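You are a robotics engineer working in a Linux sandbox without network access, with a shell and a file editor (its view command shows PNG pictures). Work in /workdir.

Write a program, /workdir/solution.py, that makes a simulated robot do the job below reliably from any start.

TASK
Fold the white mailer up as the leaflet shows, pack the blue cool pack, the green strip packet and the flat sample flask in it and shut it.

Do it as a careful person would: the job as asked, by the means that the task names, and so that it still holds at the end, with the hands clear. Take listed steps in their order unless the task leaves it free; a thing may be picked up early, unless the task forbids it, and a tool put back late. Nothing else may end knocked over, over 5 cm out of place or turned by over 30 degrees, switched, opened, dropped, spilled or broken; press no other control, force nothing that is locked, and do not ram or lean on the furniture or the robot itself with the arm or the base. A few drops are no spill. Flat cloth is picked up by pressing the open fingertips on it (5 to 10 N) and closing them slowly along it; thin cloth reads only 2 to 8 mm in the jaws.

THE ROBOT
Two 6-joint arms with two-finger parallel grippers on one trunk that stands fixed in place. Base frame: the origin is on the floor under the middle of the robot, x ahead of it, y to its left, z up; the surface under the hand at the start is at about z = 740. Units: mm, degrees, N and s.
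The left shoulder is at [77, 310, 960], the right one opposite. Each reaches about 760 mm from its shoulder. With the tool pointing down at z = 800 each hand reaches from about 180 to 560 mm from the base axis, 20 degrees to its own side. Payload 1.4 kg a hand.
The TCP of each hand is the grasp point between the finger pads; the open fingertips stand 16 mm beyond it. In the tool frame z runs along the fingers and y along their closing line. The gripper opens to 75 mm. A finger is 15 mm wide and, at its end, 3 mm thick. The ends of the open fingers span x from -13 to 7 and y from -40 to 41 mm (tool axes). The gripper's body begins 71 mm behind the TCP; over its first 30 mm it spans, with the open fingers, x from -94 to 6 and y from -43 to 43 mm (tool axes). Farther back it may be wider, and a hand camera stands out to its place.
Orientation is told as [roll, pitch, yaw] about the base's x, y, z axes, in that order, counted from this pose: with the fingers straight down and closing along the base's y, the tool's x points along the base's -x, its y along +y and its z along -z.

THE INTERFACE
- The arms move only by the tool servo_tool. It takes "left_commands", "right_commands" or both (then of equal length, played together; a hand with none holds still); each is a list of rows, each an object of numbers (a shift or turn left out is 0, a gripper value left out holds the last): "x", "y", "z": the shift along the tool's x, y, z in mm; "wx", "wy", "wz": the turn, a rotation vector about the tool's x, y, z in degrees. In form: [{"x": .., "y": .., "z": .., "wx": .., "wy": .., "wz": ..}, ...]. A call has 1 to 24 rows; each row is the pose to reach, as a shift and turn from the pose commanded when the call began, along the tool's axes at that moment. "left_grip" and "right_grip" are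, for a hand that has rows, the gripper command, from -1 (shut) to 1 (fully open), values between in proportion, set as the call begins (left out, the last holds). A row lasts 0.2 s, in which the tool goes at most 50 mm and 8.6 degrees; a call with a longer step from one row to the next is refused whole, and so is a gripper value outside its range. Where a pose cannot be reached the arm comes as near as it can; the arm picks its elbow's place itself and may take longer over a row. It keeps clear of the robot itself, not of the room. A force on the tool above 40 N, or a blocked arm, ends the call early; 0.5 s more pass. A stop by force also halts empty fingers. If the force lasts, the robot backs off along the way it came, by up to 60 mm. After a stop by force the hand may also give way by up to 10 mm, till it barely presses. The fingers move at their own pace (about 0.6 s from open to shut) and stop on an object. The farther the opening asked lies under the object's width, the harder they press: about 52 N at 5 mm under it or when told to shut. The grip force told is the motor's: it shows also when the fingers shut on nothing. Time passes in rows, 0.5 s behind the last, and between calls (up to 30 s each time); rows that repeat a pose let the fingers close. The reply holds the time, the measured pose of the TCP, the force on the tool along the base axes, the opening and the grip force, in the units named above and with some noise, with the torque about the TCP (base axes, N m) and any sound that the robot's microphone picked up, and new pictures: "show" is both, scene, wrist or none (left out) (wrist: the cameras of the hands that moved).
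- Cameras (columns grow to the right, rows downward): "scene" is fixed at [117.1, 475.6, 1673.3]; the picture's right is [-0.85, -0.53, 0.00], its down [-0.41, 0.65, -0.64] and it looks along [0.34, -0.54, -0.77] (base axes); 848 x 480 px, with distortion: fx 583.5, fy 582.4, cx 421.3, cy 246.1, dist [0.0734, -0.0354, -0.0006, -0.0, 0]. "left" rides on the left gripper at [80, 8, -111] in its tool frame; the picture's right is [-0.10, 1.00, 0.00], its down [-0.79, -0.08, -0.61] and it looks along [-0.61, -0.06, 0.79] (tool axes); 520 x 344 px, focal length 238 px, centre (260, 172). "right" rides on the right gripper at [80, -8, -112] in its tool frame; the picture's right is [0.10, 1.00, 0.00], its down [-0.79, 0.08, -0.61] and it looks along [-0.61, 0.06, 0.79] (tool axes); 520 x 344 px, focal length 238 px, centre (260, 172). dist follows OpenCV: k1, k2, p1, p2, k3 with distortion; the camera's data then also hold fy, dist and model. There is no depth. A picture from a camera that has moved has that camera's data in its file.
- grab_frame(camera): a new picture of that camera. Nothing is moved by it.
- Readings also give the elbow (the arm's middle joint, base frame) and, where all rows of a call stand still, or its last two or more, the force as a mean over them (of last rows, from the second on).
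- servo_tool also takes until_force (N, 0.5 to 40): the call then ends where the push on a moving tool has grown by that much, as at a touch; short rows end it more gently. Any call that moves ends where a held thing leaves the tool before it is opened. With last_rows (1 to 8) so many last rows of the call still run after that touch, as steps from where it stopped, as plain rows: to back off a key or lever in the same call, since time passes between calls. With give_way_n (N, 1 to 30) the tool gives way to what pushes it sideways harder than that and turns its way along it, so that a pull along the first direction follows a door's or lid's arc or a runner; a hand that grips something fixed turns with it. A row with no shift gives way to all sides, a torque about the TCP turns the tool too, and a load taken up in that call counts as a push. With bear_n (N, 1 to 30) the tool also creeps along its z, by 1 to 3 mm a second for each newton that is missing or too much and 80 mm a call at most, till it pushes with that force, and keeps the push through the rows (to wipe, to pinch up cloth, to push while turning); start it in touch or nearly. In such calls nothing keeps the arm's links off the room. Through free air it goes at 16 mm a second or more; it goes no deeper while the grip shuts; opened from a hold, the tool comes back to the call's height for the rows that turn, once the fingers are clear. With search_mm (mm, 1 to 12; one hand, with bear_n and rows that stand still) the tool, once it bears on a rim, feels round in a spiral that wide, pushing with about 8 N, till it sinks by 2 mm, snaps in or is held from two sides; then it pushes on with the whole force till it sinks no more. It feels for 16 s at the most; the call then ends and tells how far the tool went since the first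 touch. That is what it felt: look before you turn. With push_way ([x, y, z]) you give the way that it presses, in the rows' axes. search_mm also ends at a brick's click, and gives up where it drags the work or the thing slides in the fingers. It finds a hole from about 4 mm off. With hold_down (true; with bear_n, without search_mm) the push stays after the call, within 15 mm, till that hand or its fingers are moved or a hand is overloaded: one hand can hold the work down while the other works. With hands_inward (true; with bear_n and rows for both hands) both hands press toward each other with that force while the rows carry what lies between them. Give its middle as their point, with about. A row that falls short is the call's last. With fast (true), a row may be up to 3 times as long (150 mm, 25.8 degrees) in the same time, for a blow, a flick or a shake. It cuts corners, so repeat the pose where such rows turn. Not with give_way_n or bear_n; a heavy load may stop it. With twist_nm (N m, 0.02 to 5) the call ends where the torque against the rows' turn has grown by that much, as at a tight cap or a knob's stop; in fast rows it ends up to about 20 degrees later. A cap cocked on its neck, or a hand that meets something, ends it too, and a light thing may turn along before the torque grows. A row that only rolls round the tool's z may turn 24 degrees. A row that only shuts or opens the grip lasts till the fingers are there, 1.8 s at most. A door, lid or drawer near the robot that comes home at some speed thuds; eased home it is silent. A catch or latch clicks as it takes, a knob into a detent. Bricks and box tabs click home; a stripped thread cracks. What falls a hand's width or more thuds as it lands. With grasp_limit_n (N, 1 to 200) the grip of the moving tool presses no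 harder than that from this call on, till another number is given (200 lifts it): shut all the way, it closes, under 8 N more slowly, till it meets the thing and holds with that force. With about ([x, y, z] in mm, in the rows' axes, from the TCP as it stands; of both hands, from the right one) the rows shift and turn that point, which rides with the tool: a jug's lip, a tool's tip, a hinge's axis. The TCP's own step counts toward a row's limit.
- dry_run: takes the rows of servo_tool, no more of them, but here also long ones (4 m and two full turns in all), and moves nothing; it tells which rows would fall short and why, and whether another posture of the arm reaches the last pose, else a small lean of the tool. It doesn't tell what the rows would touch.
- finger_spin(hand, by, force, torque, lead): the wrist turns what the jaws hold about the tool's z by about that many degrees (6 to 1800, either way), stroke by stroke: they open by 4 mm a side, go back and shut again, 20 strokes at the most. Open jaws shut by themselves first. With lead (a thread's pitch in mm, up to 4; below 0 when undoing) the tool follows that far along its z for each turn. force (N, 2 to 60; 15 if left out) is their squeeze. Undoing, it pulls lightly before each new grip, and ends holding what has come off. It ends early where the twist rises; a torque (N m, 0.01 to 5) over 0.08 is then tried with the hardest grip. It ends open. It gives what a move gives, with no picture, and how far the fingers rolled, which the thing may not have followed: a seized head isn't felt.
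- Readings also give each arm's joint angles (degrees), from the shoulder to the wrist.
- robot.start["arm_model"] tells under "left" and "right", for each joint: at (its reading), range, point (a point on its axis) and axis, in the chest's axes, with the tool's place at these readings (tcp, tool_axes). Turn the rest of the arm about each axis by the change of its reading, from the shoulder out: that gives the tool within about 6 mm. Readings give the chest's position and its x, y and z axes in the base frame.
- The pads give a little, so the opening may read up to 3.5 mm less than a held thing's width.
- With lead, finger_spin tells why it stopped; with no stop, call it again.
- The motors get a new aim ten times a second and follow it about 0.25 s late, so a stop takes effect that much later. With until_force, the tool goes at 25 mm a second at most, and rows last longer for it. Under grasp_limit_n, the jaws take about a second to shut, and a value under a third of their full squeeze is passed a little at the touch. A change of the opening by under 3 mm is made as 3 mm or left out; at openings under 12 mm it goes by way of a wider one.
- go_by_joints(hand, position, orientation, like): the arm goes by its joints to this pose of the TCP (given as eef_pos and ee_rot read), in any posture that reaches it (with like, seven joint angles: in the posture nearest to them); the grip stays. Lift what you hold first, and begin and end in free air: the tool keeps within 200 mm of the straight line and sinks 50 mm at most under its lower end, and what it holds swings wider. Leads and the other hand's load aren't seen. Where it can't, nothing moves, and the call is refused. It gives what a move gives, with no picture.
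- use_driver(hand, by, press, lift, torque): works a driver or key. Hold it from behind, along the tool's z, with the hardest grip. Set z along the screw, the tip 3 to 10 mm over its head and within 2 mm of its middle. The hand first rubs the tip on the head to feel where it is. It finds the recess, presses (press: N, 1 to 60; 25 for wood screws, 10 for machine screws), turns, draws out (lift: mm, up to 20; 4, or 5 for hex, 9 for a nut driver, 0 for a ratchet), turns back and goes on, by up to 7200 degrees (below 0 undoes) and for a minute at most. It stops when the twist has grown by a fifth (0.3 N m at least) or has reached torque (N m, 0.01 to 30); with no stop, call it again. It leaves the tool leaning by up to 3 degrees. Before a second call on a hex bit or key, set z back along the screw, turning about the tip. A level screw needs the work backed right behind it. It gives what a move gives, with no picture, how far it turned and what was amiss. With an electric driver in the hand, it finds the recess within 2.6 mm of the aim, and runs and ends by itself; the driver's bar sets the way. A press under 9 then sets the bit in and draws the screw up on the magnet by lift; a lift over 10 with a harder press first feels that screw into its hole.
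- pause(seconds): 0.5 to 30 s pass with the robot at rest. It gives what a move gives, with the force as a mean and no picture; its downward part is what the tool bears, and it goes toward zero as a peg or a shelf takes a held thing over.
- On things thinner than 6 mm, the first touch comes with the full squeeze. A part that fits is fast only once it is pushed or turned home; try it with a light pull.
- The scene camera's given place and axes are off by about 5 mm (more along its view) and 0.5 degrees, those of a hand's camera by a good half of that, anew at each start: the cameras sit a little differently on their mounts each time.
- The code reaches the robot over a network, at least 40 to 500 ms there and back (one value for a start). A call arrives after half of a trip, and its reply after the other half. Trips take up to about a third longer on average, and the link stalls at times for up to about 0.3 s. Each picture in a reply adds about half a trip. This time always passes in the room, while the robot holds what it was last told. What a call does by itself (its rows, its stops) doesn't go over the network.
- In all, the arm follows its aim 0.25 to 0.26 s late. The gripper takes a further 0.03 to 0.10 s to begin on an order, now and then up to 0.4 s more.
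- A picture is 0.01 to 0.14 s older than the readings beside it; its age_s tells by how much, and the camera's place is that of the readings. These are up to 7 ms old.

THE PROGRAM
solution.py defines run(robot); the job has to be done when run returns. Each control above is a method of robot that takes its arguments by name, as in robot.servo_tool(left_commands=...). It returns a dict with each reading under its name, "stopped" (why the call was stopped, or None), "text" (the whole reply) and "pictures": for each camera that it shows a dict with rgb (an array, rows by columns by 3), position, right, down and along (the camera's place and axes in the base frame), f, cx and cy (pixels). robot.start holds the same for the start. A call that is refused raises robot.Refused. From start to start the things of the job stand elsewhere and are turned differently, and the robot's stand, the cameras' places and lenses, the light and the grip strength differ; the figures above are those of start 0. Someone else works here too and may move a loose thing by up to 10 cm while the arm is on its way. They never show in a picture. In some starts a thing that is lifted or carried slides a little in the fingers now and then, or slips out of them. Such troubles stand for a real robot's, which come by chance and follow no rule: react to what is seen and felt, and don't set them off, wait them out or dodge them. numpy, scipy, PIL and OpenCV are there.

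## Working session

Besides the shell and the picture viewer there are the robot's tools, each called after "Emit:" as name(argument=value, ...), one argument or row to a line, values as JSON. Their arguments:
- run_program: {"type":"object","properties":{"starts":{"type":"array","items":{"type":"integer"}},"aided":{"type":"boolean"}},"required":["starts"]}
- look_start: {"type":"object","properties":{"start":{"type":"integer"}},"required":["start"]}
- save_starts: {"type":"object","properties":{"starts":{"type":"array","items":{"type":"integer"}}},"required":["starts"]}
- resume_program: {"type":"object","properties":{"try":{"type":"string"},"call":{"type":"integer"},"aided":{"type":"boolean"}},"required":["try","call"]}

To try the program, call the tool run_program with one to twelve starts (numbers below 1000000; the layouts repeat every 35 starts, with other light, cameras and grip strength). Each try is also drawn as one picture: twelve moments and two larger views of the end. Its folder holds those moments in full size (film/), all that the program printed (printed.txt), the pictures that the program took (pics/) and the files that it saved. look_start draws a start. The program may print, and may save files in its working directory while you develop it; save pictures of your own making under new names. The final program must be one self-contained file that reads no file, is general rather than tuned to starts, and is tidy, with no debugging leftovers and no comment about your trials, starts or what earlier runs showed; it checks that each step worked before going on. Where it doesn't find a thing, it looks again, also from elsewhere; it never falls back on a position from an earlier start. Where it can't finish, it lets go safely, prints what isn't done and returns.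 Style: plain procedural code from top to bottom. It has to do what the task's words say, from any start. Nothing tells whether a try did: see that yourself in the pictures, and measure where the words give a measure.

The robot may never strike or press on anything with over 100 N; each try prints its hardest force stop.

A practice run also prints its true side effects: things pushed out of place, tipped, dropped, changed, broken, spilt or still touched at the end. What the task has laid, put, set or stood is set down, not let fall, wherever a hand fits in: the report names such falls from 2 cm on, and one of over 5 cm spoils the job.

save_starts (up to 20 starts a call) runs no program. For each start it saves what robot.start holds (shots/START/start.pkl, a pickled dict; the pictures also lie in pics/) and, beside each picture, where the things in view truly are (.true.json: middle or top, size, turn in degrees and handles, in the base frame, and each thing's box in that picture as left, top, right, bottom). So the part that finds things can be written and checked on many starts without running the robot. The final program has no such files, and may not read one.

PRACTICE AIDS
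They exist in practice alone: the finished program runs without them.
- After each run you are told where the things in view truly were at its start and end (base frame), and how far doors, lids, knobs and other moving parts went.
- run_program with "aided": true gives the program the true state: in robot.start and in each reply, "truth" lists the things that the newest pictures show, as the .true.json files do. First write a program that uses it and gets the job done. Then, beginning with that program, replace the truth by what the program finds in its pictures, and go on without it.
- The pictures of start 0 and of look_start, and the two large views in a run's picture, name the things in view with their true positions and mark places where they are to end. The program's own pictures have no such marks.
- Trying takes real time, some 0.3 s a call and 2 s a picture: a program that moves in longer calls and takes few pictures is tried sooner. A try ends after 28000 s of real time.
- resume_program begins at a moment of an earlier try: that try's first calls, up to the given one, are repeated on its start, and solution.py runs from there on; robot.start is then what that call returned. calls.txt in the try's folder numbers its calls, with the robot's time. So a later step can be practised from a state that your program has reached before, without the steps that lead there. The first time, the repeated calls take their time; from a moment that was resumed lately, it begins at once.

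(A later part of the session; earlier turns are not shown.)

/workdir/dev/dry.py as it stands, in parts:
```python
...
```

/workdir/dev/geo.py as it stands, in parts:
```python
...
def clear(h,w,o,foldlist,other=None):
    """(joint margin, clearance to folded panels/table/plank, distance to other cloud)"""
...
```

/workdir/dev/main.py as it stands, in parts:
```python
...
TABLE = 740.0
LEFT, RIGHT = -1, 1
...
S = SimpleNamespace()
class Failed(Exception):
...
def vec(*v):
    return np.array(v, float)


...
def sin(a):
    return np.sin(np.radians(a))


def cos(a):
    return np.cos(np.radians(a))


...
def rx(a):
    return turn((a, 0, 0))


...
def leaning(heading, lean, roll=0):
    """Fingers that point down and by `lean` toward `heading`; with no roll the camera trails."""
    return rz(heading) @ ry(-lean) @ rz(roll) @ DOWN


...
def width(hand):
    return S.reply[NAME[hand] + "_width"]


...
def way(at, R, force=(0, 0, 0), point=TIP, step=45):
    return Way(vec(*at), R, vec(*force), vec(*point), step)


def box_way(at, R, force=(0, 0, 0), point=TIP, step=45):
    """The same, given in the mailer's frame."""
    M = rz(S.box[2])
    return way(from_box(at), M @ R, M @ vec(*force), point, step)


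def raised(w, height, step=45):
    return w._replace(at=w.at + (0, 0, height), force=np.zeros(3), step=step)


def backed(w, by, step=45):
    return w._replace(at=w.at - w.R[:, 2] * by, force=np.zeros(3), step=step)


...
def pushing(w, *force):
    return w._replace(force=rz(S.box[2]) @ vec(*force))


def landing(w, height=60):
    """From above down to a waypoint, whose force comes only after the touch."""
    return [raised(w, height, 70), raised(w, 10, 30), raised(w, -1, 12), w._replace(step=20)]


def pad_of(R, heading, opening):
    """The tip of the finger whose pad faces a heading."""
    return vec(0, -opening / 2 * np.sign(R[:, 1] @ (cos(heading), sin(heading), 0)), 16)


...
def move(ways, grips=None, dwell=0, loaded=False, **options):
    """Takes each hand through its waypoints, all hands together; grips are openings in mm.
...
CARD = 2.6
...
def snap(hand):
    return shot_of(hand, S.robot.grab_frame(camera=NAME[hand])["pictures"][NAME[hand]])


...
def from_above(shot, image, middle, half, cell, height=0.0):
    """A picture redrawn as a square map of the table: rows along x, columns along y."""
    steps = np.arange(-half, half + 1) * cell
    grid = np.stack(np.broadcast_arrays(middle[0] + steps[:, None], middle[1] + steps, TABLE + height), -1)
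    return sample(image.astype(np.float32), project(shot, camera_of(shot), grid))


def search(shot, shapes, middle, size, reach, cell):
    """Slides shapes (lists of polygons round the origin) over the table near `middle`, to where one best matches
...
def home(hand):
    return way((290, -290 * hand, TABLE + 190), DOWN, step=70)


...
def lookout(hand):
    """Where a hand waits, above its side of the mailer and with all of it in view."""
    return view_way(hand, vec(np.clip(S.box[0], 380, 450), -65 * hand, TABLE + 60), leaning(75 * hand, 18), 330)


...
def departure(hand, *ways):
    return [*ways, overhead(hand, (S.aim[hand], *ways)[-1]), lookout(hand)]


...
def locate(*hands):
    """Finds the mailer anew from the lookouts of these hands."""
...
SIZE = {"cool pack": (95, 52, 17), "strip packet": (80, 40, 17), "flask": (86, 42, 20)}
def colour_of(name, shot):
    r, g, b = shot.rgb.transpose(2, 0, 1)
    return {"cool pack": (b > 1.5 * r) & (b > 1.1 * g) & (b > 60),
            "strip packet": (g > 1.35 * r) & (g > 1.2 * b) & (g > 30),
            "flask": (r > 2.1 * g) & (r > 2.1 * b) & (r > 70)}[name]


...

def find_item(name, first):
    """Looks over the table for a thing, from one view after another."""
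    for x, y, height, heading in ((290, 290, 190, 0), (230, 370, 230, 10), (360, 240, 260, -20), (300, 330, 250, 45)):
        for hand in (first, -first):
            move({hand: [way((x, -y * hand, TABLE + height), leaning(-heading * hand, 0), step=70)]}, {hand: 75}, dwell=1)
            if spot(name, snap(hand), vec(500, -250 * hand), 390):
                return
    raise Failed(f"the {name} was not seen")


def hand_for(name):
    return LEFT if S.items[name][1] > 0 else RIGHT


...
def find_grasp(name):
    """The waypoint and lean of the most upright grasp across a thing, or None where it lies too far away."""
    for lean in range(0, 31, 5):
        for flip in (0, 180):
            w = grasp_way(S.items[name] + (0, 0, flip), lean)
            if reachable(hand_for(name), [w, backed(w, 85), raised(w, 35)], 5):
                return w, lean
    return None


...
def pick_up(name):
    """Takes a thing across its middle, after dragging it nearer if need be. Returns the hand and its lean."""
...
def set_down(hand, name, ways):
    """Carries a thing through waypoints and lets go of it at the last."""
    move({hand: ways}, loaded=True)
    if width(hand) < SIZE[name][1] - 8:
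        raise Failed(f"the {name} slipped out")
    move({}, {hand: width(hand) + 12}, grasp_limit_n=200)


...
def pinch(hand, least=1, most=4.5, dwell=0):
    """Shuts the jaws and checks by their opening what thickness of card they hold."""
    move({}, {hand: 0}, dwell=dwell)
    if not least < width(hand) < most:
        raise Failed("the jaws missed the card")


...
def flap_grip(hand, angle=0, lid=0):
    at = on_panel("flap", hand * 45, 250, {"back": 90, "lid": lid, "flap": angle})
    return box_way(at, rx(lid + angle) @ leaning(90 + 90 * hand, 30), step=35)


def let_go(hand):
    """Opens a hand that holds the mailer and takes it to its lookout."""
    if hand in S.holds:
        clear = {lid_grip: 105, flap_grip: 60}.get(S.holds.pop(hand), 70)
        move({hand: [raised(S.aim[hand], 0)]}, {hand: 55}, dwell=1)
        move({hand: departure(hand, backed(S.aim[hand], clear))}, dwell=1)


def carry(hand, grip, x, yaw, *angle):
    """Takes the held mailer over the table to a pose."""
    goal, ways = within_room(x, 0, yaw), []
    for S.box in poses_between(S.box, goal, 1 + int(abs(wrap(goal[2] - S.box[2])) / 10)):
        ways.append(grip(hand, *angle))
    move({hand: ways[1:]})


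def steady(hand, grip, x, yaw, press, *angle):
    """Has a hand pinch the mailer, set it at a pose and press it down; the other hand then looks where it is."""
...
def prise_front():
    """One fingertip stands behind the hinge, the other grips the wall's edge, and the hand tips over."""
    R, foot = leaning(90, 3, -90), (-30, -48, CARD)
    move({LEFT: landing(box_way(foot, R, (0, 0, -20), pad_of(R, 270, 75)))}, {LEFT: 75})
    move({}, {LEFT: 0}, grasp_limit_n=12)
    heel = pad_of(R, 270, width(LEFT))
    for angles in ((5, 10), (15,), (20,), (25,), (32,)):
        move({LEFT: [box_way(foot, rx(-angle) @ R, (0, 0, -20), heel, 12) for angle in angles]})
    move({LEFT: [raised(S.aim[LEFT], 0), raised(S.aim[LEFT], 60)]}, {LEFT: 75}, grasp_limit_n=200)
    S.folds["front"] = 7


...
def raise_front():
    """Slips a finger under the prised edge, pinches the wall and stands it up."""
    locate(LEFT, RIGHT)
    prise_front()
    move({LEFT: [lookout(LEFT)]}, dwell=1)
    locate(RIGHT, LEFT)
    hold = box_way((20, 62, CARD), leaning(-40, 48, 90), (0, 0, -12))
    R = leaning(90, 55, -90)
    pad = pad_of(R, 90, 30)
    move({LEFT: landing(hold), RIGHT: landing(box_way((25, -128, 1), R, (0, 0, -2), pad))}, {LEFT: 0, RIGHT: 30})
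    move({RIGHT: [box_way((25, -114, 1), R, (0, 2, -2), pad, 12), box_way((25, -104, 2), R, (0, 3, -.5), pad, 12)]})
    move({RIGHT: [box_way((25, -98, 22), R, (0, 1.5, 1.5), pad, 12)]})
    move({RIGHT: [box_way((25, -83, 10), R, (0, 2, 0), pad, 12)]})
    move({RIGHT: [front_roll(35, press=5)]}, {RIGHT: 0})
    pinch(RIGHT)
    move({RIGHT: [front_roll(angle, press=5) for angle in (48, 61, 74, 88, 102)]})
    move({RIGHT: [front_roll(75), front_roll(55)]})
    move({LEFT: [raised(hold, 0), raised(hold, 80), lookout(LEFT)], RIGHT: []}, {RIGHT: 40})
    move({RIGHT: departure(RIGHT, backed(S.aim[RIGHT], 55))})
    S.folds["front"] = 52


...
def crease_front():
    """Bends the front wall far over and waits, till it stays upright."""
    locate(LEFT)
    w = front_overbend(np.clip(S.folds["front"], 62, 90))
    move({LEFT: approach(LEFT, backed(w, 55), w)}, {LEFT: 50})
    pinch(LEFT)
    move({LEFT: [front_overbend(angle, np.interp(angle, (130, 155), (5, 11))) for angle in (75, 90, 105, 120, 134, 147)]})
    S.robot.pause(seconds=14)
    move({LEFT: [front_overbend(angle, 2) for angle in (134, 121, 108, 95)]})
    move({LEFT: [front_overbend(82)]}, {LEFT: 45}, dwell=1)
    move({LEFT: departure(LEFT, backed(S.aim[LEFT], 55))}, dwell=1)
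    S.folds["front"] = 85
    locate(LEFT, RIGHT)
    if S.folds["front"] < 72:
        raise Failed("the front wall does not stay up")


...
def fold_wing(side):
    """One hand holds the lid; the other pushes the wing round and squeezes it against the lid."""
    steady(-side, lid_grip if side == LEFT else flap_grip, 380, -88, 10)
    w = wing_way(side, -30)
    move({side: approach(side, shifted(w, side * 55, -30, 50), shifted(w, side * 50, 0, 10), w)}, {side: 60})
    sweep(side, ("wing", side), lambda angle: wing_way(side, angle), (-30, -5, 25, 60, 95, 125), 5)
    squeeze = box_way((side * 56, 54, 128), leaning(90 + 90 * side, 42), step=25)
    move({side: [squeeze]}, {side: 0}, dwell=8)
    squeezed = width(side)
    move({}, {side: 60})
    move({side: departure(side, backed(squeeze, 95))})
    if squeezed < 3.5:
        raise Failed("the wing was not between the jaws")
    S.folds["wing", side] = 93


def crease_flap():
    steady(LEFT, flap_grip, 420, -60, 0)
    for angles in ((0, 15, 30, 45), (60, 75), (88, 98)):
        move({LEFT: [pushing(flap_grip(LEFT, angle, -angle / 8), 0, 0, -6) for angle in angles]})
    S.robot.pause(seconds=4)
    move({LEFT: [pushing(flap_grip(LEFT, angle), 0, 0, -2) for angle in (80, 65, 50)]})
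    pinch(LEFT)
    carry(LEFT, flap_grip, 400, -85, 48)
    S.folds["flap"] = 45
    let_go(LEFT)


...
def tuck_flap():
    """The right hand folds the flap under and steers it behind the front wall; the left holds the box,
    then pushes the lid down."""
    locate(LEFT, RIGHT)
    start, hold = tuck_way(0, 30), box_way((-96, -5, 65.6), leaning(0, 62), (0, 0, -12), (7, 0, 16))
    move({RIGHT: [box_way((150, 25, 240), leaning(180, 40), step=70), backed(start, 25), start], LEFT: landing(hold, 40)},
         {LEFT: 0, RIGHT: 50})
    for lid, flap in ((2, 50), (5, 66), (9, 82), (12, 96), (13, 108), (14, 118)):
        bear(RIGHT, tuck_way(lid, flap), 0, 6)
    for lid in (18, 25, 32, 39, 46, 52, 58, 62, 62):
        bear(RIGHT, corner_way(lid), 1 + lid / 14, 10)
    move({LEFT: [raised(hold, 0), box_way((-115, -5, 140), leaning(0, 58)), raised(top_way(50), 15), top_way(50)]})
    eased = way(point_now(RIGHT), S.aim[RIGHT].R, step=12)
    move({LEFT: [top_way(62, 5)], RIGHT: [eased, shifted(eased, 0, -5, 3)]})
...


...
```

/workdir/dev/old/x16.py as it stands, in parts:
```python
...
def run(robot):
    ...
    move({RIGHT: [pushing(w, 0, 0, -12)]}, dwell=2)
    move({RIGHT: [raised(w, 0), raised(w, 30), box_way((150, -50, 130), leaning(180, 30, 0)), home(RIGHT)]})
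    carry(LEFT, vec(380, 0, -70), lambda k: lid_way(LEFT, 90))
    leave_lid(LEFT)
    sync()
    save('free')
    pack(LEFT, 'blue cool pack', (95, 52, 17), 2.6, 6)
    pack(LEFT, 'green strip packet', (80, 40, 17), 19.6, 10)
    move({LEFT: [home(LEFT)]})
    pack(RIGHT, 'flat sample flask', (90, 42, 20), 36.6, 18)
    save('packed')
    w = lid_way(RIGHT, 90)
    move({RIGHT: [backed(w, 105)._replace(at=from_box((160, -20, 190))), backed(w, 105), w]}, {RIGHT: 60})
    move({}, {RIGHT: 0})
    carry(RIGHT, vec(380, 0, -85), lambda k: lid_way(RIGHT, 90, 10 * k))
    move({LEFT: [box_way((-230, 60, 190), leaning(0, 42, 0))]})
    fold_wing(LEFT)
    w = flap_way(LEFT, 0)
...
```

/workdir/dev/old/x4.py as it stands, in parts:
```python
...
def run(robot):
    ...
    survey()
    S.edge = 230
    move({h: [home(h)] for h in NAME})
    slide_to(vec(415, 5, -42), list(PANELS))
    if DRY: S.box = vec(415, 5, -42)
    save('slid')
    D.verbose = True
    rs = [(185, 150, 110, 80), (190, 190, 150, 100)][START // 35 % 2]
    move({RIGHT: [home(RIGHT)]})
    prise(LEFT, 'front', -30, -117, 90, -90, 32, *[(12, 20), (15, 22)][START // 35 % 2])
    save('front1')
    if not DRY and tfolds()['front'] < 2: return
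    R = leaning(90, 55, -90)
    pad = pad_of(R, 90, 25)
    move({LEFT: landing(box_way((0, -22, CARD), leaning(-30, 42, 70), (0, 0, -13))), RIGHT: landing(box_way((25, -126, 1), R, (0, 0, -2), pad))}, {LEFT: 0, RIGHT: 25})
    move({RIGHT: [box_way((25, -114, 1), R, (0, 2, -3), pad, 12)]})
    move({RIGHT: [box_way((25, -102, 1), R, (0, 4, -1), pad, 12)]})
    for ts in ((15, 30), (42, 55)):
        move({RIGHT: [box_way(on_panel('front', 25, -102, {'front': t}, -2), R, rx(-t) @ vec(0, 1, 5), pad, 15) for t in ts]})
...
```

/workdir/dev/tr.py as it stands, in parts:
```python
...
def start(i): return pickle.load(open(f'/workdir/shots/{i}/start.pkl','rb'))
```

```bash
    move({RIGHT: [shifted(eased, 0, -12, 25), shifted(eased, 15, -35, 70)._replace(step=30)]}, {RIGHT: 58})
    move({LEFT: [top_way(70, 7), top_way(80, 9)], RIGHT: departure(RIGHT)})
    move({LEFT: departure(LEFT, raised(S.aim[LEFT], 0), raised(S.aim[LEFT], 50))}, dwell=1)
    S.folds.update(lid=80, flap=100)


def press_lid():
    locate(LEFT, RIGHT)
    w = box_way((5, -38, 65.6), leaning(170, 15), (0, 0, -10))
    move({RIGHT: [raised(w, 60, 70), raised(w, 20, 20), raised(w, 0, 12), w]}, {RIGHT: 0}, dwell=5)
    move({RIGHT: departure(RIGHT, raised(w, 0), raised(w, 60))}, dwell=3)
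    S.folds.update(lid=88, flap=92)
    locate(RIGHT, LEFT)
    if S.folds["lid"] < 84:
        raise Failed("the lid does not stay shut")


# ---------------------------------------------------------------- the job

STEPS = (("find the mailer", survey), ("find the things to pack", find_items),
         *((f"lay the {name} aside", clear_away, name) for name in SIZE),
         ("slide the blank into place", slide_blank),
         ("raise the front wall", raise_front), ("crease the front wall", crease_front),
         ("raise the back wall", raise_back), ("crease the back wall", crease_back),
         ("fold the right back ear", fold_back_ear, RIGHT), ("fold the left front ear", fold_front_ear, LEFT),
         ("fold the right front ear", fold_front_ear, RIGHT), ("fold the left back ear", fold_back_ear, LEFT),
         ("roll the left side wall", roll_side, LEFT), ("roll the right side wall", roll_side, RIGHT),
         *((f"pack the {name}", pack, name) for name in SIZE),
         ("fold the left wing", fold_wing, LEFT), ("fold the right wing", fold_wing, RIGHT),
         ("crease the flap", crease_flap), ("tuck the flap in", tuck_flap), ("press the lid shut", press_lid))


def withdraw():
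    """Opens both hands and takes them out of whatever they are in."""
    S.holds.clear()
    for hand in NAME:
        w = S.aim[hand]
        low = point_now(hand)[2] < TABLE + 215
        for ways, grips in (([raised(w, 0)] * 2, {hand: max(width(hand) + 10, 35)}),
                            ([backed(w, 90 * low)], {}), (departure(hand, backed(w, 90 * low))[1:], {})):
            try:
                move({hand: ways}, grips, grasp_limit_n=200)
            except Failed as trouble:
                print(f"While withdrawing the {NAME[hand]} hand: {trouble}")


def attempt(what, step, *arguments):
    for _ in range(3):
        try:
            step(*arguments)
            return True
        except (Failed, S.robot.Refused) as trouble:
            print(f"Could not {what}: {trouble}")
            withdraw()
    return False


def run(robot):
    begin(robot)
    for k, step in enumerate(STEPS):
        if not attempt(*step):
            print("Not done:", "; ".join(what for what, *_ in STEPS[k:]))
            return
    print("The mailer is folded, packed and shut.")
'''
open('main.py','w').write(head+tail)
h=open('harness.py').read()
h=h[:h.index("def save(tag")]+'''def setup(robot, res=None):
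    D.f = open('log.txt', 'w')
    if res:
        d, D.T = pickle.load(open(glob.glob(f'/workdir/runs/{res[0]}')[0] + f'/st/{res[1]}.pkl', 'rb'))
        S.__dict__.update(d)
        S.aim = {h: Way(*w) for h, w in S.aim.items()}
        S.holds = {h: globals()[g] for h, g in S.holds.items()}
        D.n = res[1]
        S.robot = Proxy(robot)
    else:
        begin(Proxy(robot))


def scene(tag=''):
    if not DRY: S.robot.grab_frame(camera='scene')


_fit = fit_mailer


def fit_mailer(shot, loose=None, *a, **kw):
    before = S.box.copy()
    p0 = shot_chain(shot)[0]
    st = pickle.dumps(dict(n=D.n, shot=tuple(shot._replace(rgb=shot.rgb.astype(np.uint8), contrast=None, table=None)), loose=loose, kw=kw, tone=S.tone, box=S.box, folds=S.folds, offset=S.offset, play=S.play, mount=S.mount, doubt=S.doubt,
        tbox=tbox() if 'white mailer' in D.T else None, tfolds=tfolds()))
    os.makedirs('fits', exist_ok=True); open(f'fits/{D.n:03d}_{len(D.fits):03d}.pkl', 'wb').write(st); D.fits.append(0)
    n = _fit(shot, loose, *a, **kw)
    e = S.box - tbox() if 'white mailer' in D.T else S.box
    log('FIT', 'LR'[shot.hand > 0], f'{D.score:.2f}', n, 'dbox', (S.box - before).round().astype(int), 'err', vec(e[0], e[1], wrap(e[2])).round().astype(int), 'dtcp', (shot_chain(shot)[0] - p0).round().astype(int),
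        *[f'{k}={S.folds[k]:.0f}/{tfolds().get(k)}' for k in loose or {}])
    return n


_search = search


def search(*a):
    r = _search(*a)
    D.score = r[0]
    return r


_spot = spot
TNAME = {'cool pack': 'blue cool pack', 'strip packet': 'green strip packet', 'flask': 'flat sample flask'}


def spot(name, *a):
    D.score = 0
    ok = _spot(name, *a)
    t = D.T.get(TNAME[name])
    log('SPOT', name, ok, f'{D.score:.2f}', S.items.get(name), 'true', t and (t['centre'], wrap(2 * (t['yaw'] + 90 * (t['size'][1] > t['size'][0]))) / 2))
    return ok


_withdraw = withdraw


def withdraw():
    log('FAILED', traceback.format_exc().strip().split('\\n')[-1][:200], tline())
    scene()
    _withdraw()


DRY = False
RESUME, FIRST, LAST, SCENES = None, 0, 99, True


def run(robot):
    setup(robot, RESUME)
    for k, step in enumerate(STEPS):
        if FIRST <= k <= LAST:
            ok = attempt(*step)
            if SCENES and k > 4: scene()
            keep()
            log('STEP', k, step[0], 'ok' if ok else 'GAVE UP', f'real {time.time() - D.t0:.0f}s', tline(), *([f'edge {S.edge:.0f} back', S.back[90:211:15]] if k == 0 and ok else []))
            if not ok:
                return
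'''
h=h.replace("    d['aim'] = {h: tuple(w) for h, w in S.aim.items()}\n","    d['aim'] = {h: tuple(w) for h, w in S.aim.items()}\n    d['holds'] = {h: g.__name__ for h, g in S.holds.items()}\n").replace("fits=[])","fits=[], score=0)")
open('harness.py','w').write(h)
open('build.py','w').write('''import sys
src=open('/workdir/dev/main.py').read()
if len(sys.argv)>1:
    src+=open('/workdir/dev/harness.py').read()+'\\n\\n'+(open(sys.argv[1]).read() if sys.argv[1].endswith('.py') else sys.argv[1])+'\\n'
compile(src,'s','exec'); open('/workdir/solution.py','w').write(src)
''')
open('dry.py','w').write('''# runs the steps against a fake robot that follows commands exactly: slips in the code, joint limits, clearances.  dry.py START EDGE BACK [v] [first step]
import sys,os,pickle,json,numpy as np
N,EDGE,BACK=map(int,sys.argv[1:4]); V=len(sys.argv)>4
os.makedirs(f'/tmp/dry_start{N}',exist_ok=True); os.chdir(f'/tmp/dry_start{N}'); sys.path.insert(0,'/workdir'); sys.path.insert(0,'/workdir/dev')
import solution as M, geo
from scipy.spatial.transform import Rotation as Ro
from scipy.spatial import cKDTree
T={}
for c in ('scene','left','right'):
    j=json.load(open(f'/workdir/shots/{N}/pics/000_{c}.true.json'))
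    for t in (j if isinstance(j,list) else j.get('things',j)): T.setdefault(t['name'],t)
class Fake:
    Refused=RuntimeError
    def __init__(s):
        s.start=pickle.load(open(f'/workdir/shots/{N}/start.pkl','rb')); s.start.pop('truth',None); s.r=dict(s.start); s.r['text']=''; s.r['stopped']=None; s.t=0; s.cmd=None
    def servo_tool(s,**k):
        rows=len(k.get('left_commands') or k['right_commands']); worst={}; gap=(999,); hits={}
        fr=sys._getframe(3); where=f'{fr.f_code.co_name}:{fr.f_lineno}'
        for i in range(rows):
            now={}
            for h,n in M.NAME.items():
                p,R=s.cmd[h]
                if n+'_commands' in k:
                    r=k[n+'_commands'][i]; p,R=p+R@[r['x'],r['y'],r['z']],R@M.turn([r['wx'],r['wy'],r['wz']])
                    q,m=M.way_joints(h,M.way(p,R,point=(0,0,0)))
                    if m<worst.get(n,(3,))[0]: worst[n]=(round(m),i+1,q.round().astype(int))
                now[h]=p,R
            if not V and np.linalg.norm(now[1][0]-now[-1][0])>300: continue
            C={h:geo.handpts(h,geo.way(*now[h],point=(0,0,0)),s.r[M.NAME[h]+'_width'])[0] for h in now}
            if np.linalg.norm(now[1][0]-now[-1][0])<420:
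                Tr=cKDTree(np.concatenate([v[::3] for v in C[1].values()]))
                gap=min([gap]+[(round(Tr.query(v[::3],distance_upper_bound=60)[0].min().clip(0,999)),i+1,kk) for kk,v in C[-1].items()])
            if V and rows>3:
                for h,n in M.NAME.items():
                    if n+'_commands' not in k or h in M.S.holds and 'let_go' not in where: continue
                    for part,P in C[h].items():
                        if part[0]!='f' and P[:,2].min()<765: hits.setdefault(f'{n[0]}:{part}/table',[]).append((round(P[:,2].min()-740),i+1))
                        B=(P[::2]-M.from_box((0,0,0)))@M.rz(M.S.box[2])
                        for name,(R,p) in M.panel_frames(M.S.folds).items():
                            if abs(R[2,2]-1)<2e-2 and abs(p[2])<8: continue
                            L=(B-p)@R; o=M.PANELS[name].outline; L=L[(np.abs(L[:,2]-1.3)<12)&(L[:,:2]>o.min(0)-10).all(1)&(L[:,:2]<o.max(0)+10).all(1)]
                            if len(L):
                                d=np.hypot(geo.polydist(L,o),np.maximum(0,np.abs(L[:,2]-1.3)-1.3)).min()
                                if d<9: hits.setdefault(f'{n[0]}:{part[0]}/{geo.nm(name)}',[]).append((round(d),i+1))
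        s.cmd=now; s.r=dict(s.r)
        if worst or gap[0]<20 or hits: print(where,f'({rows})',worst or '',f'gap {gap}' if gap[0]<20 else '',*[f'{a}={min(b)[0]}@{b[0][1]}-{b[-1][1]}' for a,b in hits.items()])
        for h,n in M.NAME.items():
            if n+'_commands' in k:
                w=M.S.aim[h]; p,R=M.chain(h,M.way_joints(h,w)[0]-M.joint_error(h))[:2]
                s.r[n+'_eef_pos']=p; s.r[n+'_ee_rot']=Ro.from_matrix(R@M.DOWN).as_euler('xyz',degrees=True)
                if n+'_grip' in k:
                    s.r[n+'_width']=(k[n+'_grip']+1)*37.5
                    if k[n+'_grip']==-1: s.r[n+'_width']={10:lambda:M.SIZE[fr.f_locals['name']][1],12:lambda:68}.get(k.get('grasp_limit_n'),lambda:4)()
        s.t+=rows*.2+.7; s.r['t']=s.t; s.r['text']='click'; s.r['stopped']=None; return s.r
    def grab_frame(s,camera): s.t+=.8; return {'pictures':s.start['pictures']}
    def pause(s,seconds): s.t+=seconds; return s.r
M.fit_mailer=lambda *a,**k: 200
def search_mailer(shot,reach,*a): return 1,(M.vec(*T['white mailer']['centre'][:2],T['white mailer']['yaw']) if reach==240 else M.S.box)
M.search_mailer=search_mailer; M.find_mount=lambda s: None
def spot(name,*a):
    t=T.get(M.TNAME[name],dict(centre=(329,-542),yaw=44,size=(2,1))); M.S.items.setdefault(name,M.vec(*t['centre'][:2],t['yaw']+90*(t['size'][1]>t['size'][0]))); return True
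M.spot=spot; M.colour_of=lambda n,s: np.ones((344,520))
def map_table(s):
    M.S.edge=EDGE; M.S.back=np.where(np.abs(M.MAP_Y)<230,BACK,1000); M.S.room=np.minimum((M.MAP_X-EDGE)[:,None],500-np.abs(M.MAP_Y))
M.map_table=map_table
_setup=M.setup
def setup(robot,res=None):
    _setup(robot,None); robot.cmd=dict(M.S.command)
M.setup=setup; M.DRY=True; M.FIRST=0; M.keep=lambda:0
if os.environ.get('LAST'): M.LAST=int(os.environ['LAST'])
f=Fake(); M.run(f); print(N,'sim time',round(f.t),'calls',M.D.n,M.S.items.values() if M.LAST<9 else '')
''')
E
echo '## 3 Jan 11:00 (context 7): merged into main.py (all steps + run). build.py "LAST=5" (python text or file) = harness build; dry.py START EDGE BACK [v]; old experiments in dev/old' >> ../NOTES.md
python build.py "LAST=99" && time python dry.py 27 230 720 v
```

```text
Traceback (most recent call last):
  File "/workdir/dev/dry.py", line 71, in <module>
    f=Fake(); M.run(f); print(N,'sim time',round(f.t),'calls',M.D.n,M.S.items.values() if M.LAST<9 else '')
              ~~~~~^^^
  File "/workdir/solution.py", line 1497, in run
    ok = attempt(*step)
  File "/workdir/solution.py", line 1340, in attempt
    step(*arguments)
    ~~~~^^^^^^^^^^^^
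  File "/workdir/solution.py", line 871, in clear_away
    hand, lean = pick_up(name)
                 ~~~~~~~^^^^^^
  File "/workdir/solution.py", line 829, in pick_up
    move({}, {hand: 0}, grasp_limit_n=10)
    ~~~~^^^^^^^^^^^^^^^^^^^^^^^^^^^^^^^^^
  File "/workdir/solution.py", line 298, in move
    stop = servo({hand: [path[min(k, len(path) - 1)] for k in rows] for hand, path in paths.items()}, grips, options)
  File "/workdir/solution.py", line 278, in servo
    S.reply = S.robot.servo_tool(**call)
              ~~~~~~~~~~~~~~~~~~^^^^^^^^
  File "/workdir/solution.py", line 1405, in call
    r = getattr(s.robot, name)(**kw)
  File "/workdir/dev/dry.py", line 53, in servo_tool
    if k[n+'_grip']==-1: s.r[n+'_width']={10:lambda:M.SIZE[fr.f_locals['name']][1],12:lambda:68}.get(k.get('grasp_limit_n'),lambda:4)()
                                         ~~~~~~~~~~~~~~~~~~~~~~~~~~~~~~~~~~~~~~~~~~~~~~~~~~~~~~~~~~~~~~~~~~~~~~~~~~~~~~~~~~~~~~~~~~~~^^
  File "/workdir/dev/dry.py", line 53, in <lambda>
    if k[n+'_grip']==-1: s.r[n+'_width']={10:lambda:M.SIZE[fr.f_locals['name']][1],12:lambda:68}.get(k.get('grasp_limit_n'),lambda:4)()
                                                           ~~~~~~~~~~~^^^^^^^^
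KeyError: "local variable ''name'' is not defined"

real	0m2.717s
user	0m2.545s
sys	0m0.166s
```

```bash
cd /workdir/dev && sed -i 's/sys._getframe(3)/sys._getframe(5)/' dry.py && time python dry.py 27 230 720 v
```

```text
raise_front:1050 (11)  gap (2, 3, 'wrist') l:body/table=4@10-11
attempt:1340 (12)   l:body/table=-28@9-12 r:body/table=21@11-12
attempt:1340 (4)   r:body/table=22@1-2
attempt:1340 (9)   l:body/table=24@1-1
attempt:1340 (8)  gap (1, 4, 'body') l:f/front=0@7-8
crease_front:1078 (1)  gap (13, 1, 'wrist')
attempt:1340 (6)  gap (6, 1, 'wrist') l:f/front=0@1-2 l:body/table=-15@5-6 l:cam/table=11@6-6
attempt:1340 (2)  gap (3, 1, 'wrist')
attempt:1340 (8)  gap (1, 2, 'wrist') l:f/front=4@1-1
attempt:1340 (4)   r:f/front=2@1-2
attempt:1340 (7)   r:f/front=0@3-7 r:f/Rfrontear=8@4-5 r:b/front=0@5-7 r:c/front=6@7-7 r:c/Lfrontear=9@7-7
attempt:1340 (14)   r:f/front=1@1-1 r:f/Rfrontear=8@1-1 r:b/front=6@1-1
attempt:1340 (9)   r:f/Rbackear=3@7-9 r:body/table=14@9-9
attempt:1340 (14)   r:f/back=4@1-1 r:f/Rbackear=0@1-2 r:body/table=22@1-4
fold_front_ear:1159 (7)   r:f/front=0@5-7
fold_front_ear:1159 (7)   l:f/Lfrontear=8@5-6
steady:1004 (7)   l:f/Lfrontear=8@1-1
attempt:1340 (9)   l:f/Lbackear=6@7-9 l:body/table=14@9-9
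attempt:1340 (14)   l:f/back=4@1-1 l:f/Lbackear=0@1-2 l:body/table=22@1-4
attempt:1340 (9)   l:body/table=15@9-9
attempt:1340 (4)   l:body/table=20@1-4
attempt:1340 (4)   l:f/Lfrontear=8@1-4 l:f/front=6@1-4
attempt:1340 (5)   l:f/Lfrontear=0@1-5 l:f/front=0@1-5 l:b/front=0@1-5 l:f/Lbackear=8@4-5
roll_side:1207 (15)   l:f/Lfrontear=0@10-15 l:w/flap=3@10-12 l:f/front=0@12-15
roll_side:1207 (5)   l:f/Lfrontear=0@1-2 l:f/front=4@1-1 l:w/flap=5@1-1
attempt:1340 (9)   r:body/table=15@9-9
attempt:1340 (4)   r:body/table=20@1-4
attempt:1340 (4)   r:f/front=4@1-4 r:f/Rfrontear=8@1-4
attempt:1340 (5)   r:f/front=0@1-5 r:f/Rfrontear=0@1-5 r:b/front=0@1-5 r:f/Rbackear=8@4-5
roll_side:1207 (15)   r:f/Rfrontear=0@10-15 r:w/flap=2@10-12 r:f/front=0@11-12
roll_side:1207 (5)   r:f/front=0@1-1 r:f/Rfrontear=0@1-2 r:w/flap=4@1-2
pack:891 (18)  gap (1, 12, 'wrist') l:f/lid=7@18-18 l:f/Rwing=7@18-18 l:f/front=2@18-18 l:f/Rfrontear=6@18-18 l:f/Router=8@18-18 l:f/Rtop=2@18-18 l:f/Rinner=1@18-18
attempt:1340 (10)  gap (1, 2, 'wrist')
pack:891 (20)  gap (1, 15, 'wrist') l:w/flap=5@20-20
attempt:1340 (9)  gap (2, 2, 'wrist')
pack:891 (18)  gap (1, 15, 'f-') r:w/flap=1@17-18
pack:891 (1)  gap (9, 1, 'f-')
attempt:1340 (10)  gap (2, 2, 'f-')
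fold_wing:1224 (7) {'right': (1, 4, array([ 12,  42,  54,  87,  45, -93]))} 
attempt:1340 (7)   l:f/Lwing=6@3-4 l:f/Louter=0@4-6 l:f/Ltop=0@4-5 l:f/Lbackear=5@5-5 l:f/Linner=5@5-5 l:f/Lfrontear=3@5-6 l:cam/table=9@6-7 r:f/flap=0@6-7
attempt:1340 (6)   l:f/Louter=0@1-1 l:f/Ltop=1@1-1 l:f/Linner=6@1-1 l:f/Lwing=0@4-6 l:f/flap=0@5-6
attempt:1340 (4)   l:f/Louter=0@1-4 l:f/Ltop=0@1-4 l:f/Linner=0@1-4 l:f/Lwing=6@1-1 l:f/front=0@1-4 l:f/Lfrontear=0@2-4 l:b/Lwing=9@2-4
attempt:1340 (8)   l:f/flap=7@1-2 l:f/Lwing=5@1-2 l:b/flap=0@1-1
attempt:1340 (13)  gap (7, 3, 'f+') r:f/lid=0@5-13
attempt:1340 (10)  gap (9, 3, 'f+') r:f/front=7@1-1 r:f/lid=0@1-1 r:f/flap=0@1-1
27 sim time 495 calls 348 
real	0m33.570s
user	0m33.640s
sys	0m0.120s
```

```bash
cd /workdir/dev && python - <<'E'
s=open('dry.py').read()
s=s.replace("sys._getframe(5)","sys._getframe(4)")
s=s.replace("class Fake:","""AIM={}; LASTAIM={}
_cf=M.command_for
def command_for(h,w):
    r=_cf(h,w); AIM[h,tuple(r[0].round(2))]=w; return r
M.command_for=command_for
class Fake:""")
s=s.replace("                now[h]=p,R\n","                now[h]=p,R; LASTAIM[h]=AIM.get((h,tuple(p.round(2))),LASTAIM.get(h,M.S.aim[h]))\n")
s=s.replace("geo.way(*now[h],point=(0,0,0))","LASTAIM[h]")
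open('dry.py','w').write(s)
E
time python dry.py 27 230 720 v
```

```text
prise_front:1033 (11)  gap (1, 3, 'wrist')
prise_front:1034 (1)  gap (10, 1, 'wrist')
prise_front:1037 (2)  gap (10, 1, 'wrist')
prise_front:1037 (1)  gap (17, 1, 'wrist')
crease_front:1077 (8)  gap (1, 4, 'body') l:f/front=0@7-8
pinch:968 (1)  gap (13, 1, 'wrist')
crease_front:1079 (6)  gap (2, 1, 'wrist') l:f/front=8@1-1 l:body/table=23@6-6
crease_front:1082 (2)  gap (2, 1, 'wrist')
crease_front:1083 (8)  gap (1, 2, 'wrist') l:f/front=6@1-1
raise_back:1106 (4)   r:f/front=0@1-2
raise_back:1111 (7)   r:f/front=0@4-7 r:f/Rfrontear=6@4-7 r:b/front=9@5-5
raise_back:1117 (14)   r:f/front=5@1-1 r:f/Rfrontear=9@1-1
fold_back_ear:1142 (9)   r:f/Rbackear=8@7-9 r:body/table=21@9-9
fold_back_ear:1147 (14)   r:f/back=3@1-1 r:f/Rbackear=0@1-2 r:body/table=21@1-4
steady:1009 (7)   r:f/front=0@5-7
fold_back_ear:1142 (9)   l:body/table=21@9-9
fold_back_ear:1147 (14)   l:f/back=3@1-1 l:f/Lbackear=0@1-2 l:body/table=21@1-4
roll_side:1190 (9)   l:body/table=18@9-9
roll_side:1191 (4)   l:body/table=18@1-4
roll_side:1202 (4)   l:f/Lfrontear=8@1-4
roll_side:1204 (5)   l:f/Lfrontear=0@1-5 l:f/Lbackear=0@1-5 l:f/front=7@1-5 l:b/front=2@2-5
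press_side:1180 (15)   l:f/Lfrontear=5@10-15
press_side:1181 (5)   l:f/Lfrontear=6@1-2
roll_side:1190 (9)   r:body/table=18@9-9
roll_side:1191 (4)   r:body/table=18@1-4
roll_side:1202 (4)   r:f/front=6@1-4 r:f/Rfrontear=8@1-4
roll_side:1204 (5)   r:f/front=3@1-5 r:f/Rfrontear=0@1-5 r:f/Rbackear=0@1-5 r:b/front=2@2-5
press_side:1180 (15)   r:f/Rfrontear=5@10-15
press_side:1181 (5)   r:f/Rfrontear=6@1-2
set_down:846 (18)  gap (1, 15, 'wrist') l:f/front=3@18-18 l:f/Router=7@18-18 l:f/Rtop=6@18-18 l:f/Rinner=6@18-18
set_down:849 (1)  gap (12, 1, 'wrist')
pack:892 (10)  gap (1, 2, 'wrist')
set_down:846 (20)  gap (2, 18, 'wrist')
set_down:849 (1)  gap (18, 1, 'wrist')
pack:892 (9)  gap (1, 3, 'wrist')
set_down:846 (18)  gap (2, 14, 'f+') r:w/flap=1@17-18
set_down:849 (1)  gap (5, 1, 'f-')
pack:892 (10)  gap (2, 2, 'f+')
steady:1009 (7) {'right': (1, 4, array([ 12,  42,  54,  87,  45, -93]))} 
tuck_flap:1282 (7)   l:f/Lwing=2@3-7 l:f/Lbackear=7@5-7 l:f/Louter=1@5-7 l:f/Ltop=0@5-7 l:f/Linner=4@5-7 l:f/Lfrontear=4@5-7 r:f/flap=6@6-7
tuck_flap:1288 (6)   l:f/Louter=1@1-1 l:f/Ltop=0@1-1 l:f/Linner=4@1-1 l:f/Lwing=0@4-6 l:f/flap=0@5-6
tuck_flap:1292 (4)   l:f/flap=0@1-4 l:f/Lwing=0@1-4 l:b/flap=0@1-4
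tuck_flap:1293 (8)   l:f/flap=5@1-2 l:f/Lwing=2@1-2 l:b/flap=0@1-1
press_lid:1300 (13)  gap (10, 3, 'f+') r:f/lid=0@5-13
press_lid:1301 (10)  gap (10, 3, 'f+') r:f/lid=0@1-1 r:f/flap=1@1-1
27 sim time 495 calls 348 
real	0m21.447s
user	0m21.487s
sys	0m0.153s
```

```bash
cd /workdir/dev && cat > g15.py <<'E'
from geo import *
F={'front':90,'back':90}
for s in (-1,1): F.update({(n,s):90 for n in ('outer','top','inner','front ear','back ear')})
for x in (380,455):
 for yaw in (-75,-90,-105):
  S.box=vec(x,0,yaw)
  for hand,floor,wd in ((LEFT,2.6,52),(LEFT,19.6,40),(RIGHT,36.6,42)):
    o=f'{x} {yaw} {hand} {floor}'
    for lean in (10,20,30):
      o+=f' | L{lean}:'
      for tilt in (5,10,16):
        w=box_way((0,3,floor+5+wd/2*sin(tilt)),rx(tilt)@leaning(90+90*hand,lean))
        r=[clear(hand,v,wd+12,[F]) for v in (w,backed(w,45),backed(w,(100-floor)/cos(lean)))]
        o+=f' {min(a[0] for a in r):.0f}/{min(a[1] for a in r):.0f}'
    print(o)
E
python g15.py
```

```text
380 -75 -1 2.6 | L10: 40/0 44/0 49/0 | L20: 55/0 59/0 61/0 | L30: 56/0 51/0 46/0
380 -75 -1 19.6 | L10: 39/0 44/8 49/3 | L20: 54/0 59/6 63/1 | L30: 58/1 53/4 48/0
380 -75 1 36.6 | L10: 38/0 45/0 55/13 | L20: 45/0 52/0 54/12 | L30: 48/0 48/0 49/10
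380 -90 -1 2.6 | L10: 40/0 46/0 54/0 | L20: 51/0 57/0 59/0 | L30: 60/0 56/0 48/0
380 -90 -1 19.6 | L10: 39/0 46/2 53/3 | L20: 51/0 57/2 61/1 | L30: 60/0 57/2 50/0
380 -90 1 36.6 | L10: 39/0 45/7 53/13 | L20: 50/1 57/11 63/12 | L30: 60/0 59/10 52/10
380 -105 -1 2.6 | L10: 38/0 46/0 56/0 | L20: 45/0 52/0 53/0 | L30: 45/0 46/0 46/0
380 -105 -1 19.6 | L10: 38/0 46/0 55/3 | L20: 45/0 53/0 54/1 | L30: 46/0 47/0 48/0
380 -105 1 36.6 | L10: 39/6 43/12 48/13 | L20: 54/6 58/11 63/12 | L30: 60/5 56/10 51/10
455 -75 -1 2.6 | L10: 24/0 32/0 39/0 | L20: 43/0 50/0 58/0 | L30: 60/0 67/0 60/0
455 -75 -1 19.6 | L10: 23/0 31/8 38/3 | L20: 42/0 49/6 57/1 | L30: 59/0 66/4 63/0
455 -75 1 36.6 | L10: 23/0 35/0 48/13 | L20: 32/0 43/0 48/12 | L30: 38/0 43/0 43/10
455 -90 -1 2.6 | L10: 25/0 36/0 46/0 | L20: 41/0 50/0 60/0 | L30: 51/0 58/0 59/0
455 -90 -1 19.6 | L10: 24/0 35/0 45/3 | L20: 40/0 49/0 59/1 | L30: 51/0 59/0 60/0
455 -90 1 36.6 | L10: 22/0 33/4 43/13 | L20: 38/1 47/7 58/12 | L30: 51/0 59/6 61/10
455 -105 -1 2.6 | L10: 25/0 38/0 50/0 | L20: 34/0 44/0 47/0 | L30: 37/0 40/0 40/0
455 -105 -1 19.6 | L10: 24/0 37/0 49/3 | L20: 33/0 44/0 47/1 | L30: 38/0 41/0 42/0
455 -105 1 36.6 | L10: 21/1 29/12 37/13 | L20: 41/4 48/11 55/12 | L30: 58/5 65/10 66/10
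```

```bash
cd /workdir/dev && cat > g15.py <<'E'
from geo import *
F={'front':90,'back':90}
for s in (-1,1): F.update({(n,s):90 for n in ('outer','top','inner','front ear','back ear')})
for yaw in (-60,-70,-80,-90):
  S.box=vec(390,0,yaw)
  for hand,floor,wd in ((LEFT,2.6,52),(LEFT,19.6,40),(RIGHT,36.6,42)):
    res=[]
    for tilt in (0,3,6,9,12,16,20):
      for y in (-6,-3,0,3,6,9):
        r=[]
        for lean in (10,28):
            w=box_way((0,y,floor+5+wd/2*sin(tilt)),rx(tilt)@leaning(90+90*hand,lean))
            r+=[clear(hand,v,wd+6,[F]) for v in (w,backed(w,35))]
        res.append((round(min(a[1] for a in r),1),-tilt,y,round(min(a[0] for a in r))))
    res.sort(reverse=True); print(yaw,hand,floor,[tuple(map(float,r)) for r in res[:4]])
E
python g15.py
```

```text
-60 -1 2.6 [(0.9, -3.0, 3.0, 46.0), (0.9, -6.0, 6.0, 47.0), (0.9, -9.0, 9.0, 49.0), (0.0, 0.0, 9.0, 43.0)]
-60 -1 19.6 [(10.4, -9.0, 6.0, 47.0), (10.3, -12.0, 9.0, 48.0), (10.2, -6.0, 3.0, 45.0), (9.9, -3.0, 0.0, 44.0)]
-60 1 36.6 [(14.4, -20.0, 9.0, 33.0), (12.4, -20.0, 6.0, 33.0), (10.6, -16.0, 0.0, 33.0), (10.3, -20.0, 3.0, 33.0)]
-70 -1 2.6 [(0.9, -9.0, 9.0, 51.0), (0.1, -6.0, 6.0, 49.0), (0.0, 0.0, 9.0, 42.0), (0.0, 0.0, 6.0, 43.0)]
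-70 -1 19.6 [(10.4, -9.0, 6.0, 48.0), (10.3, -12.0, 9.0, 51.0), (8.4, -6.0, 0.0, 46.0), (8.3, -9.0, 3.0, 49.0)]
-70 1 36.6 [(14.4, -20.0, 9.0, 45.0), (12.4, -16.0, 3.0, 45.0), (12.4, -20.0, 6.0, 45.0), (10.6, -16.0, 0.0, 45.0)]
-80 -1 2.6 [(0.0, 0.0, 9.0, 41.0), (0.0, 0.0, 6.0, 42.0), (0.0, 0.0, 3.0, 43.0), (0.0, 0.0, 0.0, 43.0)]
-80 -1 19.6 [(10.3, -12.0, 9.0, 53.0), (8.0, -12.0, 6.0, 53.0), (6.5, -16.0, 9.0, 57.0), (5.9, -9.0, 3.0, 50.0)]
-80 1 36.6 [(15.0, -16.0, 6.0, 57.0), (14.4, -20.0, 9.0, 56.0), (14.0, -16.0, 9.0, 56.0), (12.8, -16.0, 3.0, 57.0)]
-90 -1 2.6 [(0.0, 0.0, 9.0, 40.0), (0.0, 0.0, 6.0, 41.0), (0.0, 0.0, 3.0, 42.0), (0.0, 0.0, 0.0, 42.0)]
-90 -1 19.6 [(6.5, -16.0, 9.0, 58.0), (5.7, -12.0, 3.0, 55.0), (4.8, -12.0, 6.0, 54.0), (4.5, -16.0, 6.0, 57.0)]
-90 1 36.6 [(15.0, -16.0, 6.0, 56.0), (14.4, -20.0, 9.0, 55.0), (14.3, -16.0, 9.0, 56.0), (13.2, -12.0, 3.0, 51.0)]
```

```bash
cd /workdir/dev && cat > ed.py <<'E'
def edit(*pairs, f='/workdir/dev/main.py'):
    s=open(f).read()
    for a,b in zip(pairs[::2],pairs[1::2]):
        assert s.count(a)==1,(s.count(a),a)
        s=s.replace(a,b)
    open(f,'w').write(s)
def func(name,text,f='/workdir/dev/main.py'):
    """replaces a top-level function"""
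    import re
    s=open(f).read(); i=s.index('\ndef '+name+'(')+1; m=re.search(r'\n\n\n',s[i:]); j=i+m.start() if m else len(s)
    open(f,'w').write(s[:i]+text.strip('\n')+s[j:])
E
python - <<'E'
from ed import *
func('pack','''
def in_box(name, hand, height):
    locate(hand)
    shot = snap(hand)
    return from_above(shot, colour_of(name, shot), S.box, 20, 3, height).sum() > 8


def set_for_packing():
    steady(LEFT, lid_grip, 385, -65, 0)
    let_go(LEFT)


def pack(name):
    """Lays a thing in the box, on top of those before it, with the hand tilted away from the lid."""
    floor = CARD + sum(SIZE[other][2] for other in list(SIZE)[:list(SIZE).index(name)])
    move({-hand_for(name): [home(-hand_for(name))]})
    if in_box(name, hand_for(name), floor + SIZE[name][2]):
        return
    hand, lean = pick_up(name)
    tilt = 8 if hand == LEFT else 17
    R = rx(tilt) @ leaning(90 + 90 * hand, lean)
    w = box_way((0, 5, floor + 5 + SIZE[name][1] / 2 * sin(tilt)), R, step=20)
    above = backed(w, (82 - floor) / cos(lean))
    beside = [box_way((hand * 215, -55, 35), R), box_way((hand * 165, -45, 88), R)]
    set_down(hand, name, [raised(S.aim[hand], 32), *beside, above, w])
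    move({hand: departure(hand, above, box_way((hand * 110, -50, 130), R))}, dwell=1)
    if not in_box(name, hand, floor + SIZE[name][2]):
        raise Failed(f"the {name} is not in the box")
''')
func('find_item','''
def find_item(name, first):
    """Looks over the table for a thing, from one view after another."""
    for hand in (first, -first):
        for x, y, height, heading in ((330, 290, 230, 0), (230, 370, 230, 10), (420, 240, 250, -20), (330, 330, 250, 45)):
            w = way((x, -y * hand, TABLE + height), leaning(-heading * hand, (x - 230) / 8), step=70)
            move({hand: [w]}, {hand: 75}, dwell=1)
            if spot(name, snap(hand), vec(500, -250 * hand), 390):
                return
    raise Failed(f"the {name} was not seen")
''')
edit('for lean in range(0, 31, 5):','for lean in range(10, 31, 5):',
'{hand: width(hand) + 12}','{hand: width(hand) + 9}',
'''    move({LEFT: landing(box_way(foot, R, (0, 0, -20), pad_of(R, 270, 75)))}, {LEFT: 75})''','''    move({RIGHT: [home(RIGHT)]})
    move({LEFT: landing(box_way(foot, R, (0, 0, -20), pad_of(R, 270, 75)))}, {LEFT: 75})''',
'''    move({LEFT: [lookout(LEFT)]}, dwell=1)
    locate(RIGHT, LEFT)''','''    move({LEFT: [lookout(LEFT)]})
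    locate(RIGHT, LEFT)''',
'''    move({RIGHT: departure(RIGHT, backed(S.aim[RIGHT], 55))})
    S.folds["front"] = 52''','''    move({RIGHT: [backed(S.aim[RIGHT], 55), home(RIGHT)]})
    S.folds["front"] = 52''',
'''    locate(LEFT)
    w = front_overbend''','''    move({RIGHT: [home(RIGHT)]})
    locate(LEFT)
    w = front_overbend''',
'steady(-side, lid_grip if side == LEFT else flap_grip, 380, -88, 10)','steady(-side, lid_grip if side == RIGHT else flap_grip, 380, -90, 10)',
'''    steady(LEFT, flap_grip, 420, -60, 0)''','''    steady(RIGHT, flap_grip, 420, -120, 0)''',
'''move({LEFT: [pushing(flap_grip(LEFT, angle, -angle / 8)''','''move({RIGHT: [pushing(flap_grip(RIGHT, angle, -angle / 8)''',
'''    move({LEFT: [pushing(flap_grip(LEFT, angle), 0, 0, -2) for angle in (80, 65, 50)]})
    pinch(LEFT)
    carry(LEFT, flap_grip, 400, -85, 48)
    S.folds["flap"] = 45
    let_go(LEFT)''','''    move({RIGHT: [pushing(flap_grip(RIGHT, angle), 0, 0, -2) for angle in (80, 65, 50)]})
    pinch(RIGHT)
    carry(RIGHT, flap_grip, 400, -90, 48)
    S.folds["flap"] = 45
    let_go(RIGHT)''',
'box_way((-96, -5, 65.6), leaning(0, 62)','box_way((-95, -38, 65.6), leaning(0, 62)',
'box_way((-115, -5, 140), leaning(0, 58))','box_way((-115, -25, 140), leaning(0, 58))',
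'''    move({RIGHT: [raised(w, 60, 70), raised(w, 20, 20), raised(w, 0, 12), w]}, {RIGHT: 0}, dwell=5)''',
'''    move({LEFT: [home(LEFT)]})
    move({RIGHT: [raised(w, 60, 70), raised(w, 20, 20), raised(w, 0, 12), w]}, {RIGHT: 0}, dwell=5)''',
'''         *((f"pack the {name}", pack, name) for name in SIZE),
         ("fold the left wing", fold_wing, LEFT), ("fold the right wing", fold_wing, RIGHT),''',
'''         ("turn the box for packing", set_for_packing), *((f"pack the {name}", pack, name) for name in SIZE),
         ("fold the right wing", fold_wing, RIGHT), ("fold the left wing", fold_wing, LEFT),''')
edit("M.spot=spot; M.colour_of=lambda n,s: np.ones((344,520))","""M.spot=spot
SEEN=set()
def in_box(n,h,z):
    M.locate(h); r=n in SEEN; SEEN.add(n); return r
M.in_box=in_box""",f='dry.py')
E
python build.py "LAST=99" && (python dry.py 27 230 720 v | egrep -v 'roll_side|press_side|back_ear|tuck_flap|raise_back' ; echo NEAR; python dry.py 3 140 605; echo FAR; python dry.py 19 365 860; echo MID; python dry.py 14 330 820)
```

```text
crease_front:1090 (8)   l:f/front=0@7-8
crease_front:1092 (6)   l:f/front=8@1-1 l:body/table=23@6-6
crease_front:1096 (8)   l:f/front=6@1-1
steady:1020 (7)   r:f/front=0@5-7
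set_down:847 (19) {'left': (3, 8, array([ 43,   4, 148,  14,  94, -24]))}  l:f/lid=9@19-19 l:f/front=3@19-19
set_down:847 (20) {'left': (3, 10, array([ 43,   4, 148,  14,  94, -24]))} 
press_lid:1314 (13)   r:f/lid=0@5-13
press_lid:1315 (10)   r:f/lid=0@1-1 r:f/flap=1@1-1
27 sim time 514 calls 359 
NEAR
pick_up:838 (4) {'left': (-4, 4, array([ 29,  -5, 170,   3,  93, -72]))} 
crease_front:1090 (8) {'left': (2, 6, array([ 66,  62,  49,  73, 124,  40]))} gap (10, 6, 'wrist')
set_down:847 (19) {'left': (3, 8, array([ 43,   4, 148,  14,  94, -24]))} 
set_down:847 (20) {'left': (3, 10, array([ 43,   4, 148,  14,  94, -24]))} 
3 sim time 522 calls 364 
FAR
fold_back_ear:1155 (9) {'right': (0, 3, array([  5,  71,  18,  87,  51, -32]))} 
steady:1020 (7) {'right': (0, 2, array([ 13,  62,  18,  87,  59, -65]))} 
fold_back_ear:1155 (9) {'left': (0, 2, array([  9,  62,  21,  87,  59, -39]))} 
roll_side:1203 (9) {'right': (2, 3, array([ -5,  49,  52,  86,  54, -46]))} 
steady:1020 (5) {'right': (0, 2, array([ 23,  57,  18,  87,  69, -58]))} 
tuck_flap:1295 (8) {'right': (2, 5, array([ 27,  53,  27,  80,  64, -60]))} 
19 sim time 522 calls 364 
MID
fold_back_ear:1155 (9) {'right': (0, 3, array([  5,  70,  18,  87,  51, -31]))} 
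steady:1020 (7) {'right': (1, 4, array([  9,  49,  41,  87,  44, -77]))} 
fold_back_ear:1155 (9) {'left': (0, 3, array([  5,  70,  18,  87,  51, -31]))} 
steady:1020 (5) {'right': (1, 2, array([ 25,  45,  33,  87,  69, -56]))} 
14 sim time 514 calls 359 
```

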